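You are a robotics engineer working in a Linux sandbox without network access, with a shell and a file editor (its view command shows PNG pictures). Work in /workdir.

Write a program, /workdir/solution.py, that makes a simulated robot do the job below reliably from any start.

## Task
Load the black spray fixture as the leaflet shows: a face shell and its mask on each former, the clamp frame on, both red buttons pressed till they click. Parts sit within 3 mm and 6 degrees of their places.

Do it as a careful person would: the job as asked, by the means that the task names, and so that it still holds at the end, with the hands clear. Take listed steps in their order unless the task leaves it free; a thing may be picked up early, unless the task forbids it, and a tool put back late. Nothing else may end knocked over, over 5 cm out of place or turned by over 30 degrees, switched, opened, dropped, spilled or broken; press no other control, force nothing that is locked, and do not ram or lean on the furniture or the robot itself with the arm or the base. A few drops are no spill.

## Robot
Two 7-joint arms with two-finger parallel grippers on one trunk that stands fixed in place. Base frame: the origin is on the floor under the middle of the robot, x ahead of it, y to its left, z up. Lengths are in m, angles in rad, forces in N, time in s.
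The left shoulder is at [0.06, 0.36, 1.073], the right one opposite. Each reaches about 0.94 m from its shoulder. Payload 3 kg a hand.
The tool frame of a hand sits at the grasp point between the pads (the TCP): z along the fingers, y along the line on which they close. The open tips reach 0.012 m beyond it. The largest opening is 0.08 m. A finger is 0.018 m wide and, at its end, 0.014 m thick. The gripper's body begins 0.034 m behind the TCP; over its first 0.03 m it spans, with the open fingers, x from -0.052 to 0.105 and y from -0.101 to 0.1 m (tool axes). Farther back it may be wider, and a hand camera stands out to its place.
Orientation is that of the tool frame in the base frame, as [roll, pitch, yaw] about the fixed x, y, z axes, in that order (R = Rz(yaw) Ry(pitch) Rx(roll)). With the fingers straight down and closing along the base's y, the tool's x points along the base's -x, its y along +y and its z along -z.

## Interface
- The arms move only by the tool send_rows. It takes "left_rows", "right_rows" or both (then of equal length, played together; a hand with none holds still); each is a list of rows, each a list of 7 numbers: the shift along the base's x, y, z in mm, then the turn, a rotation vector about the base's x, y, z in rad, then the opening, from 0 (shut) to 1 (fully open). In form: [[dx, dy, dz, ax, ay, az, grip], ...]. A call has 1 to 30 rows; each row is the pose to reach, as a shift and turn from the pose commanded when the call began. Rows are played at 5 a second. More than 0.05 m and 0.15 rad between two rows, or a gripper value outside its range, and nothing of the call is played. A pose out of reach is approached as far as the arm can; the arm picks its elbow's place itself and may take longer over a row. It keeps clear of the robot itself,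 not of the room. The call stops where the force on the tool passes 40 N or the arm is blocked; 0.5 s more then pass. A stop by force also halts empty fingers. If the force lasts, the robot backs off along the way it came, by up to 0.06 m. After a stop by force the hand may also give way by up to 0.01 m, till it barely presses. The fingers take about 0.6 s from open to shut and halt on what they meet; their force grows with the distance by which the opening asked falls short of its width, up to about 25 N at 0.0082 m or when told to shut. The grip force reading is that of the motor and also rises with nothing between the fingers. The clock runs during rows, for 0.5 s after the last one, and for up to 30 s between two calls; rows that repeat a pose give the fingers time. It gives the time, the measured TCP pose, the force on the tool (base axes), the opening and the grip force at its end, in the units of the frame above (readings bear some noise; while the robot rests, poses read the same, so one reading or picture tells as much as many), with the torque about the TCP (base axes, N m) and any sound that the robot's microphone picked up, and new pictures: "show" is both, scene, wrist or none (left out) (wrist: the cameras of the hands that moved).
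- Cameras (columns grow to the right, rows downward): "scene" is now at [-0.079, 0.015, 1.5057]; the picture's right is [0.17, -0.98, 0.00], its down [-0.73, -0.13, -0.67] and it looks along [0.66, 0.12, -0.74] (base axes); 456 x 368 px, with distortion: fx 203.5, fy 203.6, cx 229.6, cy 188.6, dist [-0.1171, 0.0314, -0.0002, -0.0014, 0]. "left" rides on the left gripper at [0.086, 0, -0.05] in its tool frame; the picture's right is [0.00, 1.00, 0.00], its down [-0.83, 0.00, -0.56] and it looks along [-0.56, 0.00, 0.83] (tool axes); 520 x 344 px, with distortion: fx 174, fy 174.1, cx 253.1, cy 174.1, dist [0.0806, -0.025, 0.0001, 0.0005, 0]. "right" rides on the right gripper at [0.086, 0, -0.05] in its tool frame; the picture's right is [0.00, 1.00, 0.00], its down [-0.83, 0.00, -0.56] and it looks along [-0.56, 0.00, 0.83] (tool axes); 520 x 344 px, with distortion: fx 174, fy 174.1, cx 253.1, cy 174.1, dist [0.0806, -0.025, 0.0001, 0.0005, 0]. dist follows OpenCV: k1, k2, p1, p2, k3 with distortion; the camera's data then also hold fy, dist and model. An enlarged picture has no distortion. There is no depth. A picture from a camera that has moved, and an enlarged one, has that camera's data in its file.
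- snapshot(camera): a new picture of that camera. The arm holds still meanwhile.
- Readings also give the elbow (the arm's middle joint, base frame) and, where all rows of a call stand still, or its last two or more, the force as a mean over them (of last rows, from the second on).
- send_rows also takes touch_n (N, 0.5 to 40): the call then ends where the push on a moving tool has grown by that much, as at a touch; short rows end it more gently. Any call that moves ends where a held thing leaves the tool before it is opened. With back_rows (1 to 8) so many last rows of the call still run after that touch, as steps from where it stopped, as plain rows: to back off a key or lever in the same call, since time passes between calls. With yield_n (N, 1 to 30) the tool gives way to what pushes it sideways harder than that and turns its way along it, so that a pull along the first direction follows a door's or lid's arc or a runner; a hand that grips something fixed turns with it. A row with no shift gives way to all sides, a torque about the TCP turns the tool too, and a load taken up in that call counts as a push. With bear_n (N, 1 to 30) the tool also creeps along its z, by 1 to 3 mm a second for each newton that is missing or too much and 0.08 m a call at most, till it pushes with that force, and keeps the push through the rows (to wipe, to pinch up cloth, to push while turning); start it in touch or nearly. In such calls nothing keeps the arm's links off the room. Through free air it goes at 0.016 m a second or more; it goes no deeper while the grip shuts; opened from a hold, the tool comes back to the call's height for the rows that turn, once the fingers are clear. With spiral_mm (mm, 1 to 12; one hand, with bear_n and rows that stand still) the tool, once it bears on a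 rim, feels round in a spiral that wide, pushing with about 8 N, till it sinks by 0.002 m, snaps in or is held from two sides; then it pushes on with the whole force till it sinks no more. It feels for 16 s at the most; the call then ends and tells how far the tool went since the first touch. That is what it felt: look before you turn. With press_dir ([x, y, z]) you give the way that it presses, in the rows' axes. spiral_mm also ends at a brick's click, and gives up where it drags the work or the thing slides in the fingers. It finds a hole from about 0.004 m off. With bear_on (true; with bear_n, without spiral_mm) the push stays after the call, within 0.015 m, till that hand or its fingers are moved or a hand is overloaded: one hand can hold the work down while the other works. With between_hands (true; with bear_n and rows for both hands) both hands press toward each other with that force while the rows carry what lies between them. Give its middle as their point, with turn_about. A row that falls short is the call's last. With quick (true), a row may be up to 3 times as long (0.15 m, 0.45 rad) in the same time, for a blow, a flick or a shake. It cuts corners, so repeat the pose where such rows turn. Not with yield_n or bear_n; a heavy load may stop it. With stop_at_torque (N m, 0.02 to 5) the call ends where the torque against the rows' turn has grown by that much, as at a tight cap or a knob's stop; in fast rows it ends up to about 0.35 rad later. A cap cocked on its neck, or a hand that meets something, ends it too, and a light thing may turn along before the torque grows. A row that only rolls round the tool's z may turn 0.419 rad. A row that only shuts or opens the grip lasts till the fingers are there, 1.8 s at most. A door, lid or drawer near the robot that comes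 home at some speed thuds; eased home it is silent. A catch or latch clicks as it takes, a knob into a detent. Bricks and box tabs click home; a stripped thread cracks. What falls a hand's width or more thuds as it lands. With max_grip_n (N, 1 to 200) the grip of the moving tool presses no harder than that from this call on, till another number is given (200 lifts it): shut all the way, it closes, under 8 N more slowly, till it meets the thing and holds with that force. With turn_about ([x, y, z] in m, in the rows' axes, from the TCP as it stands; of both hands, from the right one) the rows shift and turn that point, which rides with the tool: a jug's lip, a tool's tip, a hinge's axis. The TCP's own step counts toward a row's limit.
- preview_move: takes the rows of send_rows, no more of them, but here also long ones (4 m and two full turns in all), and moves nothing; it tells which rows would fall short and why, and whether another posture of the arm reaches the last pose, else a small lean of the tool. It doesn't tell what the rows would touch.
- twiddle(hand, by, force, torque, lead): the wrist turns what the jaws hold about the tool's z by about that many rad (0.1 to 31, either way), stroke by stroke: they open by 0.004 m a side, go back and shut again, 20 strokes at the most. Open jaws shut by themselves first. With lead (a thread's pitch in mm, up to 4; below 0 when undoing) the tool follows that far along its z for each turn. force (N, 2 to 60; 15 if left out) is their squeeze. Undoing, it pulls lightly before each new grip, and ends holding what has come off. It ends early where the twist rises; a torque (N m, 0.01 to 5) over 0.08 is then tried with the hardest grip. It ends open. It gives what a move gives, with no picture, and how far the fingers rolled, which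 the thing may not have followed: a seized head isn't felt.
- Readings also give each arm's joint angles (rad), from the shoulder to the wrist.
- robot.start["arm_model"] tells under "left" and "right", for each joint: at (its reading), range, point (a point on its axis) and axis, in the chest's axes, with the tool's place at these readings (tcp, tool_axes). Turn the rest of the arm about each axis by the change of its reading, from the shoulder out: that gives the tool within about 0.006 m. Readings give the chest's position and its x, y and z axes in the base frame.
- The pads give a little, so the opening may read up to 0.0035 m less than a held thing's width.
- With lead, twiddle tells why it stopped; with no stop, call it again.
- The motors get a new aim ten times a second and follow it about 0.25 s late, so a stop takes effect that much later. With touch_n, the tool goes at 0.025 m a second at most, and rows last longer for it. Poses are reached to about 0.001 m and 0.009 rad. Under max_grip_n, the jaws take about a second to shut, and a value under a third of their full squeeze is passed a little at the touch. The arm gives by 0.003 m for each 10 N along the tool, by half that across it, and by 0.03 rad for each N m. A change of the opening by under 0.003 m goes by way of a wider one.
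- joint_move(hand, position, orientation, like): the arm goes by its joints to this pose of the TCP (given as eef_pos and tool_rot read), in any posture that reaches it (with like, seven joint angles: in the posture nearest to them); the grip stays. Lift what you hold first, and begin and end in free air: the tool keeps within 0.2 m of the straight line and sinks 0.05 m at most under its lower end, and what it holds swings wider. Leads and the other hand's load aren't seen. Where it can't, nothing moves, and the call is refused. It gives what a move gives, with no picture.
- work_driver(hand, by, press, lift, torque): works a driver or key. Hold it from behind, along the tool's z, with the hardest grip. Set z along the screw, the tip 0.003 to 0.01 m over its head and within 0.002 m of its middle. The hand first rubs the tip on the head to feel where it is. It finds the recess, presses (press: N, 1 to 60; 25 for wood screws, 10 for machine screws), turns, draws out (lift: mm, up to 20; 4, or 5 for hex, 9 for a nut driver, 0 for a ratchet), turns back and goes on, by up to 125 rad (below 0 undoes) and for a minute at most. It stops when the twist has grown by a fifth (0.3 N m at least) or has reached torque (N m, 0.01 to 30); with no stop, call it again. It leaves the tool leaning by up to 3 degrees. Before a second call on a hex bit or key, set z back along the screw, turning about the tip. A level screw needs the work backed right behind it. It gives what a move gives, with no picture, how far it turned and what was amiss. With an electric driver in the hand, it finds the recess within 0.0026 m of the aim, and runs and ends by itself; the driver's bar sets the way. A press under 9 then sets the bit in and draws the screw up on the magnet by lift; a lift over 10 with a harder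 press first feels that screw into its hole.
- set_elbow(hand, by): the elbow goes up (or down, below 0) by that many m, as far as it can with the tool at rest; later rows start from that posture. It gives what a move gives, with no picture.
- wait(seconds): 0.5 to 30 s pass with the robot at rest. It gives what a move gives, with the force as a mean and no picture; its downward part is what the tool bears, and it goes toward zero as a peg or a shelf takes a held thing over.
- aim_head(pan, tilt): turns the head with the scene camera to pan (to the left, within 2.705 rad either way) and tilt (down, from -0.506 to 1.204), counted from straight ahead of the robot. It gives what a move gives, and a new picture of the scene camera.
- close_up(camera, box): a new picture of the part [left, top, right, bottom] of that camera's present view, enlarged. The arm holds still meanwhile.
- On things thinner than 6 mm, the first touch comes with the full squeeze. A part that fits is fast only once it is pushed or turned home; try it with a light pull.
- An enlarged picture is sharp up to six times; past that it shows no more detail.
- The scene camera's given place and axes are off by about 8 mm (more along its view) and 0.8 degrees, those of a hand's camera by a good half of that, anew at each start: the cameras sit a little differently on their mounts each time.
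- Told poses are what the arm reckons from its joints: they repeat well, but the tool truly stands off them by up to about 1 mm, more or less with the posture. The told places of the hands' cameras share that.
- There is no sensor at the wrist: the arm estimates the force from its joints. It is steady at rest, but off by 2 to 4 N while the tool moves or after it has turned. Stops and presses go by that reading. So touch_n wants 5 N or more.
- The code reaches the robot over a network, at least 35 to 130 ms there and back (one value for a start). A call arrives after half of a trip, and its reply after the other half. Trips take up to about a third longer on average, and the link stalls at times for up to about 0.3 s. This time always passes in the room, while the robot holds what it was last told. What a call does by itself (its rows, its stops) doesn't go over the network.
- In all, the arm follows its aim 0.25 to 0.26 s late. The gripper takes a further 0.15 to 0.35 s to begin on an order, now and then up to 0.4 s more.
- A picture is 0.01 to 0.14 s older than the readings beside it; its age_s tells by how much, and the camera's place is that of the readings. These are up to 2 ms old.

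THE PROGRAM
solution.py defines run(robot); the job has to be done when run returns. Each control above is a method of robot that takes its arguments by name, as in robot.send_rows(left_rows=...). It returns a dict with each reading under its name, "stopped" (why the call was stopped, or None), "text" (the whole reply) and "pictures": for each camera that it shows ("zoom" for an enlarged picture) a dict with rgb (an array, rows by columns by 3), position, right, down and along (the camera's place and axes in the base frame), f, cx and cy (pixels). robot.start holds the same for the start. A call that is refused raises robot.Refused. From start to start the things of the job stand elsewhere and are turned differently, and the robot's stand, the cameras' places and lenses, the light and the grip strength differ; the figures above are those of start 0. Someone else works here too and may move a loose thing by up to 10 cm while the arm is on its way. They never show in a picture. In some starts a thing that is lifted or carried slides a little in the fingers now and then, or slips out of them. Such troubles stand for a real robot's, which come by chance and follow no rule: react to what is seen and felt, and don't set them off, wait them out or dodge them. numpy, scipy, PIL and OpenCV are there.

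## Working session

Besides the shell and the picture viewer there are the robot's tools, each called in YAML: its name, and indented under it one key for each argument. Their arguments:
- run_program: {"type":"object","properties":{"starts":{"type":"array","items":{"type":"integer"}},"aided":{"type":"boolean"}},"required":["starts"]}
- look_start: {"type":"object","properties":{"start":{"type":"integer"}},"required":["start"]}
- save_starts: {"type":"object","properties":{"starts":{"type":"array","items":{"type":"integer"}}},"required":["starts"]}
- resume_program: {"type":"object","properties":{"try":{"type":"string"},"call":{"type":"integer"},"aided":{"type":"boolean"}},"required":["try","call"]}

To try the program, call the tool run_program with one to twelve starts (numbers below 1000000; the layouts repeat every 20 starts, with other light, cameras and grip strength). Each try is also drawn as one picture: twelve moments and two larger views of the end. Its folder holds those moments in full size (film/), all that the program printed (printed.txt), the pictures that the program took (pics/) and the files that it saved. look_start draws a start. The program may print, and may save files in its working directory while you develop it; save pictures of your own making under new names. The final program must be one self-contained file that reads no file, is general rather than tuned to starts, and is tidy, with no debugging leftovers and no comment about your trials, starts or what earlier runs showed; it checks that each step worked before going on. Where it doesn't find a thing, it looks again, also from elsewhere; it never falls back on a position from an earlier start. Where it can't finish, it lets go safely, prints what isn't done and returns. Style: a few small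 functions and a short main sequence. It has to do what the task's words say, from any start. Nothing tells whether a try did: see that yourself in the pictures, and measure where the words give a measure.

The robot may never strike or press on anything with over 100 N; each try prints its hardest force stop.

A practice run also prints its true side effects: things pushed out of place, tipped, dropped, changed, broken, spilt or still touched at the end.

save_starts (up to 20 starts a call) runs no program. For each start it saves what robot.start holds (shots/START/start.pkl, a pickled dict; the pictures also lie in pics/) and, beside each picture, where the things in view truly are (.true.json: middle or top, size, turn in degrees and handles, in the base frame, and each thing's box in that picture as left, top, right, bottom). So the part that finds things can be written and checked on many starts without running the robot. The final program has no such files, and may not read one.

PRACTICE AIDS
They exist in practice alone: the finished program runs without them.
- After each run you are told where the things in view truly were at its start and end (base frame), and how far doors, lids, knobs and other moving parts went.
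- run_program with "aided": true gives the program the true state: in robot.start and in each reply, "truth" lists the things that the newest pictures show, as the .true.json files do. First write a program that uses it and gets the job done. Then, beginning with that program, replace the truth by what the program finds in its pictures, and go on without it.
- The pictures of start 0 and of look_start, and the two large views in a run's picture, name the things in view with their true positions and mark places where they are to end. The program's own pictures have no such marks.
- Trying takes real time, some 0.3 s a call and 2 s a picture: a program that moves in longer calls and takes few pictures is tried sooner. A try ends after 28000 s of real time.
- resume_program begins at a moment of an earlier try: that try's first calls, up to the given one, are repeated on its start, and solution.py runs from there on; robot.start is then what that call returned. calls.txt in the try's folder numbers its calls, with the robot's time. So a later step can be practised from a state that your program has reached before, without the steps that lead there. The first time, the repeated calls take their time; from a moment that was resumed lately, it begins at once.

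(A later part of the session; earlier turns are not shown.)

run_program:
  starts: [0,10]

```text
start 0: the program ran to its end; ended at 61 s after 43 calls; force stops 0; side effects: none; picture: runs/006_start0/film.png
truly, at the start (base frame, m): white face shell middle [0.49, -0.154, 0.762], turned -82.0 degrees; brass eye mask middle [0.687, 0.346, 0.765], turned -100.0 degrees; white face shell middle [0.486, -0.221, 0.762], turned -109.0 degrees; brass eye mask middle [0.822, 0.443, 0.765], turned -94.0 degrees; white face shell middle [0.572, -0.159, 0.762], turned -102.0 degrees; steel mouth mask middle [0.69, 0.497, 0.763], turned 110.0 degrees; white face shell middle [0.592, -0.225, 0.762], turned 1.0 degrees; steel mouth mask middle [0.819, 0.359, 0.765], turned -90.0 degrees; blue clamp frame middle [0.711, 0.114, 0.769], turned -105.0 degrees; red clamp button middle [0.759, -0.191, 0.761], turned 125.0 degrees; red clamp button middle [0.721, -0.098, 0.761], turned -111.0 degrees; wooden rest middle [0.711, 0.114, 0.756], turned -105.0 degrees; tray of face shells middle [0.53, -0.19, 0.757], turned -94.0 degrees; steel paint mask with 9 windows middle [0.4, 0.2, 0.76], turned -104.0 degrees; tray of face masks middle [0.761, 0.403, 0.757], turned -92.0 degrees; masking leaflet middle [0.944, 0.053, 0.883], turned -86.0 degrees
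truly, at the end (base frame, m): white face shell middle [0.49, -0.154, 0.762], turned -82.0 degrees; brass eye mask middle [0.687, 0.346, 0.765], turned -100.0 degrees; white face shell middle [0.486, -0.221, 0.762], turned -109.0 degrees; brass eye mask middle [0.822, 0.443, 0.765], turned -94.0 degrees; white face shell middle [0.572, -0.159, 0.762], turned -102.0 degrees; steel mouth mask middle [0.69, 0.497, 0.763], turned 110.0 degrees; white face shell middle [0.592, -0.225, 0.762], turned 1.0 degrees; steel mouth mask middle [0.819, 0.359, 0.765], turned -90.0 degrees; blue clamp frame middle [0.711, 0.114, 0.769], turned -105.0 degrees; red clamp button middle [0.759, -0.191, 0.761], turned 125.0 degrees; red clamp button middle [0.721, -0.098, 0.761], turned -111.0 degrees; green start button of the right fume booth middle [0.508, 0.604, 0.898], slid to -0.0 (shut 0.0, open 0.004); steel paint mask with 15 windows middle [0.41, 0.45, 0.761], turned -84.0 degrees; fan speed knob of the right fume booth middle [0.505, 0.598, 0.82], turned to 0.0 degrees (shut 0.0, open 120.0); small red tray middle [0.368, 0.71, 0.764], turned -86.0 degrees
truly, parts that move: red stop button of the right fume booth slides from 0 (shut) to 4 (open) mm: -0 at the start, -0 to -0 on the way, -0 at the end; green start button of the right fume booth slides from 0 (shut) to 4 (open) mm: -0 at the start, -0 to -0 on the way, -0 at the end; fan speed knob of the right fume booth turns from 0 (shut) to 120 (open) degrees: 0 at the start, 0 to 0 on the way, 0 at the end
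[0.5827 0.105  0.762 ] -0.003544124410987732 13.978073358535767
[0.5905 0.0997 0.7611] -0.002189131818306358 61.78131175041199
[-0.068  -1.8586  5.2675] [ 6.619  -3.3268 11.0482]
[4.2335 1.9001 0.6697] [ 0.8362 -5.9362  6.2163]
[ 2.1909 -9.4653 -5.5391] [-4.5409  3.8614  6.2798]
[(array([0.5199, 0.5556, 0.7497]), np.float64(-0.027706337666978085)), (array([0.8519, 0.0481, 0.7498]), np.float64(0.061314503762122004))]
67.80032968521118

start 10: the program ran to its end; ended at 62 s after 43 calls; force stops 0; side effects: none; picture: runs/006_start10/film.png
truly, at the start (base frame, m): white face shell middle [0.505, -0.209, 0.762], turned -74.0 degrees; brass eye mask middle [0.647, 0.334, 0.765], turned -86.0 degrees; white face shell middle [0.509, -0.276, 0.762], turned -101.0 degrees; brass eye mask middle [0.764, 0.419, 0.765], turned -91.0 degrees; white face shell middle [0.586, -0.203, 0.762], turned -94.0 degrees; steel mouth mask middle [0.646, 0.418, 0.765], turned -92.0 degrees; white face shell middle [0.591, -0.271, 0.762], turned -66.0 degrees; steel mouth mask middle [0.765, 0.335, 0.765], turned -87.0 degrees; blue clamp frame middle [0.708, 0.017, 0.769], turned -94.0 degrees; red clamp button middle [0.721, -0.232, 0.761], turned -112.0 degrees; red clamp button middle [0.72, -0.3, 0.761], turned 153.0 degrees; steel paint mask with 9 windows middle [0.4, 0.15, 0.76], turned -104.0 degrees; tray of face shells middle [0.549, -0.24, 0.757], turned -86.0 degrees; wooden rest middle [0.708, 0.017, 0.756], turned -94.0 degrees
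truly, at the end (base frame, m): white face shell middle [0.505, -0.209, 0.762], turned -74.0 degrees; brass eye mask middle [0.647, 0.334, 0.765], turned -86.0 degrees; white face shell middle [0.509, -0.276, 0.762], turned -101.0 degrees; brass eye mask middle [0.764, 0.419, 0.765], turned -91.0 degrees; white face shell middle [0.586, -0.203, 0.762], turned -94.0 degrees; steel mouth mask middle [0.646, 0.418, 0.765], turned -92.0 degrees; white face shell middle [0.591, -0.271, 0.762], turned -66.0 degrees; steel mouth mask middle [0.765, 0.335, 0.765], turned -87.0 degrees; blue clamp frame middle [0.708, 0.017, 0.769], turned -94.0 degrees; red clamp button middle [0.721, -0.232, 0.761], turned -112.0 degrees; red clamp button middle [0.72, -0.3, 0.761], turned 153.0 degrees; red stop button of the right fume booth middle [0.508, 0.548, 0.985], slid to -0.0 (shut 0.0, open 0.004); green start button of the right fume booth middle [0.508, 0.554, 0.898], slid to -0.0 (shut 0.0, open 0.004); fan speed knob of the right fume booth middle [0.505, 0.548, 0.82], turned to 0.0 degrees (shut 0.0, open 120.0); steel paint mask with 15 windows middle [0.41, 0.4, 0.761], turned -84.0 degrees; small red tray middle [0.368, 0.66, 0.764], turned -86.0 degrees
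truly, parts that move: red stop button of the right fume booth slides from 0 (shut) to 4 (open) mm: -0 at the start, -0 to -0 on the way, -0 at the end; green start button of the right fume booth slides from 0 (shut) to 4 (open) mm: -0 at the start, -0 to -0 on the way, -0 at the end; fan speed knob of the right fume booth turns from 0 (shut) to 120 (open) degrees: 0 at the start, 0 to 0 on the way, 0 at the end
[0.6007 0.0507 0.762 ] -0.007044764799499674 11.438204765319824
[0.5902 0.0499 0.7621] -0.0009607307644677318 57.35946321487427
[-3.2071 -5.051  -5.7887] [  1.4917 -12.2005   4.1259]
[ 1.1168 -1.4936 -5.3604] [7.3733 3.2754 1.783 ]
[ 9.3211  3.7893 -5.0621] [-3.259  -9.987  11.1902]
[(array([0.5211, 0.5065, 0.7513]), np.float64(-0.02009960706002)), (array([ 0.8013, -0.0005,  0.7502]), np.float64(-0.028978974716631113))]
62.995901346206665
```

```bash
cd /workdir/dev; ls -la . src; cat build.sh; cat src/a_shapes.py
```

```text
.:
total 7436
drwxr-xr-x 3 agent agent    4096 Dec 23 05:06 .
drwxr-xr-x 8 agent agent    4096 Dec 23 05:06 ..
-rw-r--r-- 1 agent agent 1488031 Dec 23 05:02 a.png
-rw-r--r-- 1 agent agent 2542292 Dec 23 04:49 b.png
-rw-r--r-- 1 agent agent    1840 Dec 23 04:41 base0.py
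-rwxr-xr-x 1 agent agent     248 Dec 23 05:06 build.sh
-rw-r--r-- 1 agent agent   27799 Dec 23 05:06 core.py
-rw-r--r-- 1 agent agent    1902 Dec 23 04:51 fitfix.py
-rw-r--r-- 1 agent agent    1322 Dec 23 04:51 fitfix2.py
-rw-r--r-- 1 agent agent    4272 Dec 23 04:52 fitparts.py
-rw-r--r-- 1 agent agent     487 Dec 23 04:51 fixfit.pkl
-rw-r--r-- 1 agent agent     823 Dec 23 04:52 fixfit2.pkl
-rw-r--r-- 1 agent agent    1499 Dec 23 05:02 leaf.py
-rw-r--r-- 1 agent agent     753 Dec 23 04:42 mont.py
-rw-r--r-- 1 agent agent     477 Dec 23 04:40 sheet.py
-rw-r--r-- 1 agent agent 3437661 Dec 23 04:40 sheet_scene.png
drwxr-xr-x 2 agent agent    4096 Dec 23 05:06 src
-rw-r--r-- 1 agent agent     690 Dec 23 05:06 t_survey.py
-rw-r--r-- 1 agent agent     599 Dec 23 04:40 truths.py
-rw-r--r-- 1 agent agent   30060 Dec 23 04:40 truths.txt
-rw-r--r-- 1 agent agent    1205 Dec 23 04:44 util.py
-rw-r--r-- 1 agent agent    6444 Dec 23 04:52 vis0.py

src:
total 40
drwxr-xr-x 2 agent agent 4096 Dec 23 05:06 .
drwxr-xr-x 3 agent agent 4096 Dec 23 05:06 ..
-rw-r--r-- 1 agent agent 9908 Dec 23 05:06 a_shapes.py
-rw-r--r-- 1 agent agent 7598 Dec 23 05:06 b_vision.py
-rw-r--r-- 1 agent agent 3602 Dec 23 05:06 c_arm.py
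-rw-r--r-- 1 agent agent 6691 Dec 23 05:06 d_bench.py
#!/bin/bash
# build.sh [tail]: core (+ a development tail) -> solution.py
cd /workdir/dev; cat src/[a-z]_*.py > core.py
if [ -n "$1" ]; then cat core.py "$1" > ../solution.py; else cp core.py ../solution.py; fi
python3 -m py_compile ../solution.py
"""Load the spray fixture: face shells, masks, clamp frame and the two red buttons.

Things are found by fitting the edges of their shapes to pictures. A held part and the
fixture are measured in the same picture, so camera and arm errors cancel when it is seated.

Frames: z is up in all of them. The fixture's origin is the middle of its plate's top, with x
toward the formers' brows and y along the row. A seated part has the fixture's axes and its
origin at its foot. A hand's origin is the TCP, with y along the jaws and the camera at -x.
"""
from dataclasses import dataclass
from functools import lru_cache

import cv2
import numpy as np
from numpy.linalg import inv, norm
from scipy.ndimage import gaussian_filter1d
from scipy.spatial import ConvexHull
from scipy.spatial.transform import Rotation

MM = 0.001


class Trouble(Exception):
    """A step did not work."""


# ---------------------------------------------------------------- poses

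def pose(place=(0, 0, 0), yaw=0.0, tilt=(0, 0)):
    T = np.eye(4)
    T[:3, :3] = (Rotation.from_rotvec([*tilt, 0]) * Rotation.from_rotvec([0, 0, yaw])).as_matrix()
    T[:3, 3] = place
    return T


def nudge(v):
    """The pose for a shift v[:3] and a rotation vector v[3:]."""
    T = pose(v[:3])
    T[:3, :3] = Rotation.from_rotvec(v[3:6]).as_matrix()
    return T


def raised(T, height):
    return pose((0, 0, height)) @ T


def apply(T, points):
    return np.asarray(points) @ T[:3, :3].T + T[:3, 3]


def unit(v):
    return v / (norm(v, axis=-1, keepdims=True) + 1e-12)


def wrap(angle):
    return (angle + np.pi) % (2 * np.pi) - np.pi


def yaw_of(T):
    return np.arctan2(T[1, 0] - T[0, 1], T[0, 0] + T[1, 1])


def tilt_of(T):
    return Rotation.from_matrix((T @ pose(yaw=-yaw_of(T)))[:3, :3]).as_rotvec()[:2]


def apart(A, B):
    return norm(A[:2, 3] - B[:2, 3])


# ---------------------------------------------------------------- shapes (drawn in mm)

def circle(r, x=0, y=0):
    a = np.linspace(0, 2 * np.pi, 24, endpoint=False)
    return np.c_[x + r * np.cos(a), y + r * np.sin(a)]


def rect(xs, ys):
    (x0, x1), (y0, y1) = sorted(xs), sorted(ys)
    return np.array([[x0, y0], [x1, y0], [x1, y1], [x0, y1]], float)


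def face(r, y=0):
    """The outline of formers and shells: a triangle with corners of radius r."""
    side = np.pi / 2 + CHEEK
    corners = ((11.5, 9.7, 0, side), (-13.5, 0, side, 2 * np.pi - side), (11.5, -9.7, -side, 0))
    return np.array([(cx + r * np.cos(a), y + cy + r * np.sin(a))
                     for cx, cy, a0, a1 in corners for a in np.linspace(a0, a1, 7)])


def loft(*layers):
    """A convex solid through outlines at rising heights; a single layer is a drawn line."""
    return np.array([np.c_[outline, np.full(len(outline), z)] for outline, z in layers]) * MM


def prism(outline, z0, z1):
    return loft((outline, z0), (outline, z1))


def peg(r, x, y, height, chamfer, rise):
    return loft((circle(r, x, y), 0), (circle(r, x, y), height - rise), (circle(r - chamfer, x, y), height))


class Shape:
    """Convex solids and lines drawn on them, with sample points along all their edges."""

    def __init__(self, solids, lines=(), step=2 * MM):
        edges = []
        for number, S in enumerate([*solids, *lines]):
            after, up = np.roll(S, -1, 1), np.broadcast_to([0, 0, 1.0], S[:1].shape)
            side = unit(np.cross(after[:-1] - S[:-1] + after[1:] - S[1:], S[1:] - S[:-1]))
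            faces = np.concatenate([-up, side, up])
            for group in ((S, after, faces[:-1], faces[1:]), (S[:-1], S[1:], side, np.roll(side, 1, 1))):
                edges.append(np.insert(np.concatenate(group, 2).reshape(-1, 12), 12, number, 1))
        edges = np.vstack(edges)
        length = norm(edges[:, 3:6] - edges[:, :3], axis=1)
        count = np.ceil(length / step).astype(int).clip(1)
        along = np.concatenate([(np.arange(n) + 0.5) / n for n in count])[:, None]
        a, b, self.face1, self.face2, owner = np.split(np.repeat(edges, count, 0), [3, 6, 9, 12], 1)
        self.points, self.tangent, self.owner = a + along * (b - a), unit(b - a), owner[:, 0]
        self.length = np.repeat(length / count, count)
        self.sharp = (self.face1 * self.face2).sum(1) < 0.86
        self.corners = np.vstack([S.reshape(-1, 3) for S in solids])
        self.hulls = [np.unique(ConvexHull(S.reshape(-1, 3)).equations.round(6), axis=0) for S in solids]

    def hides(self, eye, points, owner=-1):
        """Which points lie behind one of the solids (other than their owner), seen from the eye."""
        hidden = np.zeros(len(points), bool)
        for number, H in enumerate(self.hulls):
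            start, end = (p @ H[:, :3].T + H[:, 3] + 0.1 * MM for p in (eye, points))
            cross = start / (start - end + 1e-15)
            enter = np.where(start > end, cross, 0).max(1).clip(0)
            leave = np.where(start <= end, cross, 1).min(1).clip(None, 1)
            hidden |= (enter < leave) & (owner != number)
        return hidden

    def seen(self, eye):
        """The samples on creases and on the silhouette that the eye sees."""
        front1, front2 = ((f * (eye - self.points)).sum(1) > 0 for f in (self.face1, self.face2))
        i = np.flatnonzero((front1 != front2) | (front1 & self.sharp))
        return i[~self.hides(eye, self.points[i], self.owner[i])]

    def gap(self, points):
        """How far the nearest of these points is outside the solids, at least."""
        beyond = np.maximum(points - self.corners.max(0), self.corners.min(0) - points).max(1)
        near = points[beyond < 30 * MM]
        return min((near @ H[:, :3].T + H[:, 3]).max(1).min() for H in self.hulls) if len(near) else beyond.min()


CHEEK = np.arctan2(9.7, 25)            # slant of a shell's sides
FORMERS = (102, 34, -34, -102)         # y of the formers, from the left
POSTS = (152, -152)
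BOTH = (1, -1)

FIXTURE = Shape(
    [prism(rect((-54.8, 54.8), (-169.6, 169.6)), -12, 0)]
    + [loft((face(9.5, y), 0), (face(9.5, y), 6.4), (face(7, y), 10.2)) for y in FORMERS]
    + [peg(r, x, y, 30, 1.2, 2.5) for y in FORMERS for r, x in ((4.1, 41), (2.7, -41))]
    + [peg(4, 0, y, 45, 1.3, 1.7) for y in POSTS])
BOOTH = Shape([prism(rect((0, 420), (0, 500)), 0, 310)], step=8 * MM)
LEAFLET = Shape(
    [loft((rect((0, 193), (-210, 210)), 0), (rect((144, 147), (-210, 210)), 265))],
    [np.array([[(0.48 * v - 1, y, 0.88 * v) for v, y in rect(vs, (y0, y0 + 100))]]) * MM
     for vs in ((6, 139), (139, 271)) for y0 in (-200, -100, 0, 100)], step=8 * MM)


@lru_cache(None)
def hand_shape(opening_mm):
    """Fingers, gripper body, camera and wrist."""
    half, solids = opening_mm / 2, []
    for s in BOTH:
        tip, knee, root = (rect((-w, w), (s * (half + a), s * (half + b)))
                           for w, a, b in ((9, 0, 14.5), (10, 8, 15), (10.5, 12, 26.5)))
        solids += [prism(tip, -12, 7), loft((knee, 7), (root, 26)), prism(root, 26, 36)]
    solids += [loft((rect((-20, 20), (-101, 101)), 34), (rect((-32, 32), (-103, 103)), 125)),
               prism(rect((27, 52), (-17, 17)), 44, 90), prism(circle(52), 125, 300)]
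    return Shape(solids, step=3 * MM)


CAMERA_BOX = Shape([prism(rect((-107, -68), (-16, 16)), 34, 75)], step=4 * MM)


def mask_shape(holes):
    solids = [prism(rect((-33.9, 33.9), (-26.1, 26.1)), 13.6, 14.8)]
    solids += [prism(rect((-30, 30), (s * 24.8, s * 26.3)), 2.5, 13.6) for s in BOTH]
    solids += [prism(circle(8, s * 41), 0, 22) for s in BOTH]
    bores = [loft((circle(4.3, 41), 22)), loft((circle(2.9, -41), 22))]
    return Shape(solids, bores + [loft((hole, 14.8)) for hole in holes])


def grasps(spots, width, flaw=0.0):
    """Hand poses on a part at (x, y, z, yaw), each both ways round, with the width between the jaws."""
    return [(pose(np.array(at) * MM, yaw + flip), width * MM, flaw) for *at, yaw in spots for flip in (0, np.pi)]


@dataclass(eq=False)
class Kind:
    name: str
    shape: Shape
    grasps: list
    symmetry: int      # turns about z that leave it the same
    lies_at: float     # usual height of its foot over the bench when loose
    seat: float        # height of its foot over the fixture's plate when seated
    stroke: float      # way from meeting its pins, former or posts down to the seat


MASK_GRASPS = (grasps([(0, s * 19.5, 19, np.pi / 2) for s in BOTH], 68)
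               + grasps([(0, 0, 17, 0)], 52.6, 0.5))
SHELL = Kind(
    "face shell",
    Shape([prism(face(12.4), 0, 13.2),
           loft((face(12.4), 13.2), (face(11.6), 15.3), (face(10.2), 16.5), (face(8), 17))]),
    grasps([(6.4, -s * 2, 16, s * CHEEK) for s in BOTH], 43) + grasps([(-1, 0, 16, np.pi / 2)], 50, 0.5),
    1, 4 * MM, 0, 10 * MM)
EYE_MASK = Kind("brass eye mask", mask_shape([circle(5.9, 9, s * 9) for s in BOTH]), MASK_GRASPS,
                1, 4 * MM, 3 * MM, 27 * MM)
MOUTH_MASK = Kind("steel mouth mask", mask_shape([circle(8.5, -10)]), MASK_GRASPS,
                  1, 4 * MM, 3 * MM, 27 * MM)
FRAME = Kind(
    "clamp frame",
    Shape([prism(rect((s * 22.6, s * 31), (-139.7, 139.7)), 0, 14) for s in BOTH]
          + [prism(rect((-22.6, 22.6), (s * 132, s * 139.7)), 0, 14) for s in BOTH]
          + [prism(circle(13, 0, y), 0, 14) for y in POSTS],
          [loft((circle(4.35, 0, y), 14)) for y in POSTS]),
    grasps([(0, y, 15, np.pi / 2) for y in (0, 10, -10)], 62)
    + grasps([(s * 26.8, y, 15, np.pi / 2) for s in BOTH for y in (0, 10, -10)], 8.4, 0.5),
    2, 12 * MM, 18 * MM, 27 * MM)
BUTTON = Kind("red button", Shape([peg(12, 0, 0, 22, 3, 3)]),
              grasps([(0, 0, 17, k * np.pi / 8) for k in range(8)], 24),
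              16, 0, 32 * MM, 13 * MM)

# What the leaflet shows, in its order: each part with the y of its place on the fixture.
STEPS = ([(SHELL, y) for y in FORMERS] + [(EYE_MASK, y) for y in FORMERS[:2]]
         + [(MOUTH_MASK, y) for y in FORMERS[2:]] + [(FRAME, 0)] + [(BUTTON, y) for y in POSTS])
```

```bash
cd /workdir/dev; cat src/b_vision.py; cat src/c_arm.py
```

```text
# ---------------------------------------------------------------- seeing

class View:
    """A picture with its camera's corrected pose, and the (shape, camera from shape) in the way."""

    def __init__(self, picture, correction=np.eye(4), blockers=()):
        self.rgb = picture["rgb"].astype(np.float32)
        self.size = np.array(self.rgb.shape[1::-1])
        self.f, self.centre = picture["f"], np.array([picture["cx"], picture["cy"]])
        self.dist = picture.get("dist", (0, 0))[:2]
        self.told = pose(picture["position"])
        axes = np.array([picture[k] for k in ("right", "down", "along")]).T
        self.told[:3, :3] = Rotation.from_matrix(axes).as_matrix()
        self.pose, self.blockers = self.told @ correction, list(blockers)

    def pixels(self, points):
        """Where points given in the camera's frame show."""
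        xy = points[..., :2] / np.maximum(points[..., 2:], 1e-4)
        r2 = np.minimum((xy ** 2).sum(-1, keepdims=True), 3.5)
        return xy * (1 + self.dist[0] * r2 + self.dist[1] * r2 ** 2) * self.f + self.centre

    def project(self, shape, T, most, others=()):
        """Evenly spread visible edge samples of a shape at T (camera from shape): index, pixel, direction."""
        i = shape.seen(inv(T)[:3, 3])
        uv = self.pixels(apply(T, shape.points[i]))
        i = i[((uv > 3) & (uv < self.size - 4)).all(1)]
        run = np.cumsum(shape.length[i])
        if len(i):
            i = i[np.searchsorted(run, np.linspace(0, run[-1], min(most, len(i)), endpoint=False))]
        for other, where in [*self.blockers, *((s, inv(self.pose) @ w) for s, w in others)]:
            i = i[~other.hides(inv(where)[:3, 3], apply(inv(where) @ T, shape.points[i]))]
        uv = self.pixels(apply(T, shape.points[i]))
        return i, uv, unit(self.pixels(apply(T, shape.points[i] + 0.1 * MM * shape.tangent[i])) - uv)


def sample(image, uv, interpolation=cv2.INTER_LINEAR):
    flat = uv.reshape(len(uv), -1, 2).astype(np.float32)
    return cv2.remap(image, flat, None, interpolation).reshape(*uv.shape[:-1], -1)


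def edge_field(view, blur):
    """Per pixel the edge's direction as (cos, sin) of twice its angle, of length 1 where it is clear."""
    smooth = cv2.GaussianBlur(view.rgb, (0, 0), blur)
    gx, gy = (cv2.Sobel(smooth, cv2.CV_32F, k, 1 - k) * blur / 8 for k in (1, 0))
    faint = (0.015 * (smooth.mean(2) + 12)) ** 2
    field = np.dstack([(gy * gy - gx * gx).sum(2), (-2 * gx * gy).sum(2)])
    return field / ((gx * gx + gy * gy).sum(2) + faint)[..., None]


def search(view, shape, around, span, step, yaws, keep=1):
    """The poses within span (x, y) of a pose where the shape's edges best match an enlarged picture."""
    T = inv(view.pose) @ around
    field = edge_field(view, max(0.8, 0.5 * step * view.f / T[2, 3]))
    grid = np.stack(np.meshgrid(*(np.arange(-s, s + step, step) for s in span), 0), -1)[:, :, 0]
    shifts = (grid.reshape(-1, 1, 3) @ T[:3, :3].T).astype(np.float32)
    scores = np.zeros((len(yaws), len(shifts)))
    for score, yaw in zip(scores, yaws):
        i, _, direction = view.project(shape, T @ pose(yaw=yaw), 90)
        if len(i) > 15:
            points = apply(T @ pose(yaw=yaw), shape.points[i]).astype(np.float32) + shifts
            uv = points[..., :2] / points[..., 2:] * np.float32(view.f) + view.centre.astype(np.float32)
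            dx, dy = direction.T
            wanted = np.c_[dx * dx - dy * dy, 2 * dx * dy].ravel() / len(i)
            score[:] = sample(field, uv, cv2.INTER_NEAREST).reshape(len(shifts), -1) @ wanted
    best = scores.max(0).reshape(grid.shape[:2])
    peaks = np.flatnonzero(best == cv2.dilate(best, np.ones((9, 9))))
    peaks = peaks[np.argsort(-best.ravel()[peaks])][:keep]
    return [(best.flat[k], around @ pose(grid.reshape(-1, 3)[k], yaws[scores[:, k].argmax()])) for k in peaks]


def edges_across(view, uv, direction, reach):
    """Offsets (pixels) and strengths (0 to 1) of the edges met along each sample's normal."""
    steps, normal = np.arange(-reach - 3, reach + 4), direction[:, ::-1] * [1, -1]
    grid = (uv[:, None, None] + steps[:, None, None] * normal[:, None, None]
            + np.arange(-3, 4, 1.5)[:, None] * direction[:, None, None])
    profile = sample(view.rgb, grid.clip(0, view.size - 1)).mean(2)
    slope = norm(gaussian_filter1d(profile, 0.9, 1, order=1), axis=2)
    before, here, after = slope[:, 2:-4], slope[:, 3:-3], slope[:, 4:-2]
    offset = steps[3:-3] + np.clip(0.5 * (before - after) / (before - 2 * here + after - 1e-9), -0.5, 0.5)
    contrast = here / (profile[:, 3:-3].mean(2) + 12)
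    return offset, ((here > before) & (here >= after)) * contrast ** 2 / (contrast ** 2 + 0.025 ** 2)


def fit(shape, views, placed, sigma, widths, others=()):
    """Find the x, within about sigma of 0, for which placed(x) (camera from shape, for each view)
    lays the shape on the pictures' edges. Edges count within the falling widths (mm).
    Also gives the share of the shape's edges that were found."""
    x, prior = np.zeros(len(sigma)), np.diag(np.array(sigma) ** -2.0)
    for width in np.array(widths) * MM:
        moved, rows = [placed(x + d) for d in 1e-5 * np.eye(len(x))], []
        for k, (view, T) in enumerate(zip(views, placed(x))):
            i, uv, direction = view.project(shape, T, 600, others)
            if len(i) > 10:
                scale = apply(T, shape.points[i])[:, 2:] / view.f
                normal = direction[:, ::-1] * [1, -1] * scale
                slopes = [((view.pixels(apply(m[k], shape.points[i])) - uv) * normal).sum(1) / 1e-5 for m in moved]
                offset, strength = edges_across(view, uv, direction, int(np.clip(2.5 * width / scale.mean(), 4, 50)))
                rows.append((np.transpose(slopes), offset * scale, strength, np.maximum(width, 0.7 * scale)))
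        if not rows:
            return x, 0.0
        dx = np.zeros(len(x))
        for _ in range(8):
            H, g, found = prior.copy(), -prior @ x, []
            for J, offset, strength, spread in rows:
                pull = strength * np.exp(-0.5 * ((offset - (J @ dx)[:, None]) / spread) ** 2)
                total = pull.sum(1)
                found.append(total / (total + 0.2))
                weighted = J.T * found[-1] / (2 * spread[:, 0]) ** 2
                H, g = H + weighted @ J, g + weighted @ ((pull * offset).sum(1) / (total + 1e-9))
            dx = np.linalg.solve(H, g)
        x = x + dx
    return x, np.concatenate(found).mean()


def locate(shape, views, guess, sigma, widths=(2, 1.4, 1, 0.7, 0.5, 0.35, 0.25), others=()):
    """Refine a pose; sigma is its doubt across and along z (m) and in tilt and yaw (rad)."""
    x, found = fit(shape, views, lambda x: [inv(v.pose) @ guess @ nudge(x) for v in views],
                   np.repeat(sigma, (2, 1, 2, 1)), widths, others)
    return guess @ nudge(x), found


def zoom(robot, name, wide, points, correction, blockers=()):
    """An enlarged view of these points; wide is the camera's whole view as it stands."""
    uv = wide.pixels(apply(inv(wide.pose), points)).clip(0, wide.size)
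    middle = (uv.min(0) + uv.max(0)) / 2
    half = np.clip(np.ptp(uv, axis=0) / 2 + 2, wide.size / 12, wide.size / 2)
    middle = middle.clip(half, wide.size - half)
    box = [int(v) for v in (*(middle - half), *(middle + half))]
    return View(robot.close_up(camera=name, box=box)["pictures"]["zoom"], correction, blockers)


def patch(T, dx, dy, dz=25 * MM):
    """The corners of a box that stands on a pose."""
    return apply(T, [(s * dx, t * dy, z) for s in BOTH for t in BOTH for z in (0, dz)])


# ---------------------------------------------------------------- arms

FULL_OPENING = 0.08
WRIST_RISE, WRIST_SETBACK, ARM_REACH = 0.207, 0.088, 0.705


class Arm:
    """One arm, with its hand's measured pose (at), its commanded pose (aim) and its camera."""

    def __init__(self, robot, side):
        self.robot, self.side = robot, side
        model = robot.start["arm_model"][side]
        self.shoulder = np.add(robot.start["chest position"], model["point"][0])
        self.roll_range = np.sort(np.multiply(model["range"][6], np.sign(model["axis"][6][2])))
        self.read(robot.start)
        self.aim, self.opening = self.at, FULL_OPENING
        self.wide = View(robot.start["pictures"][side])
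        self.mount, self.correction = inv(self.at) @ self.wide.told, np.eye(4)

    def read(self, reply):
        self.at = pose(reply[self.side + "_eef_pos"])
        self.at[:3, :3] = Rotation.from_euler("xyz", reply[self.side + "_tool_rot"]).as_matrix() * [-1, 1, -1]
        self.width, self.force = reply[self.side + "_gripper_width"], np.array(reply[self.side + "_ft_force"])
        self.reply = reply

    def roll(self, T):
        """The bearing of a pose from the shoulder, and the wrist's roll that it needs."""
        dx, dy, _ = T[:3, 3] - self.shoulder
        bearing, middle = np.arctan2(dy, dx), self.roll_range.mean()
        return bearing, middle + wrap(yaw_of(T) - bearing - middle)

    def roll_margin(self, T):
        return np.ptp(self.roll_range) / 2 - abs(self.roll(T)[1] - self.roll_range.mean())

    def reaches(self, T):
        dx, dy, dz = apply(T, (0, 0, WRIST_RISE)) - self.shoulder
        return 0.24 < np.hypot(np.hypot(dx, dy) - WRIST_SETBACK, dz) < ARM_REACH and self.roll_margin(T) > -0.25

    def path(self, start, goals, step):
        """Poses at most a step apart that lead through the goals, turning the way the wrist can."""
        stops = [np.r_[T[:3, 3], sum(self.roll(T)), tilt_of(T)] for T in (start, *goals)]
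        poses = []
        for a, b in zip(stops, stops[1:]):
            count = int(max(norm((b - a)[:3]) / step, norm((b - a)[3:]) / 0.13)) + 1
            poses += [pose(v[:3], v[3], v[4:]) for v in np.linspace(a, b, count + 1)[1:]]
        return poses

    def move(self, *goals, step=0.035, **options):
        """Go through the goals; False if the move was stopped."""
        poses = self.path(self.aim, goals, step)
        for first in range(0, len(poses), 22):
            rows = [[*((T - self.aim)[:3, 3] / MM), *Rotation.from_matrix(T[:3, :3] @ self.aim[:3, :3].T).as_rotvec(),
                     self.opening / FULL_OPENING] for T in poses[first:first + 22]]
            self.read(self.robot.send_rows(**{self.side + "_rows": np.array(rows).tolist()}, **options))
            self.aim = poses[first + len(rows) - 1]
            if self.reply["stopped"] or norm((self.at - self.aim)[:3, 3]) > 6 * MM:
                self.aim = self.at
                return False
        return True

    def go(self, *goals, **options):
        if not self.move(*goals, **options):
            raise Trouble(f"the {self.side} arm was stopped ({self.reply['stopped']})")

    def jaws(self, opening):
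        self.opening = min(opening, FULL_OPENING)
        self.move(self.aim)

    def look(self, points):
        """An enlarged view of these points from the hand's camera."""
        self.wide.pose = self.at @ self.mount @ self.correction
        fingers = (hand_shape(round(self.width / MM)), inv(self.mount @ self.correction))
        return zoom(self.robot, self.side, self.wide, points, self.correction, [fingers])
```

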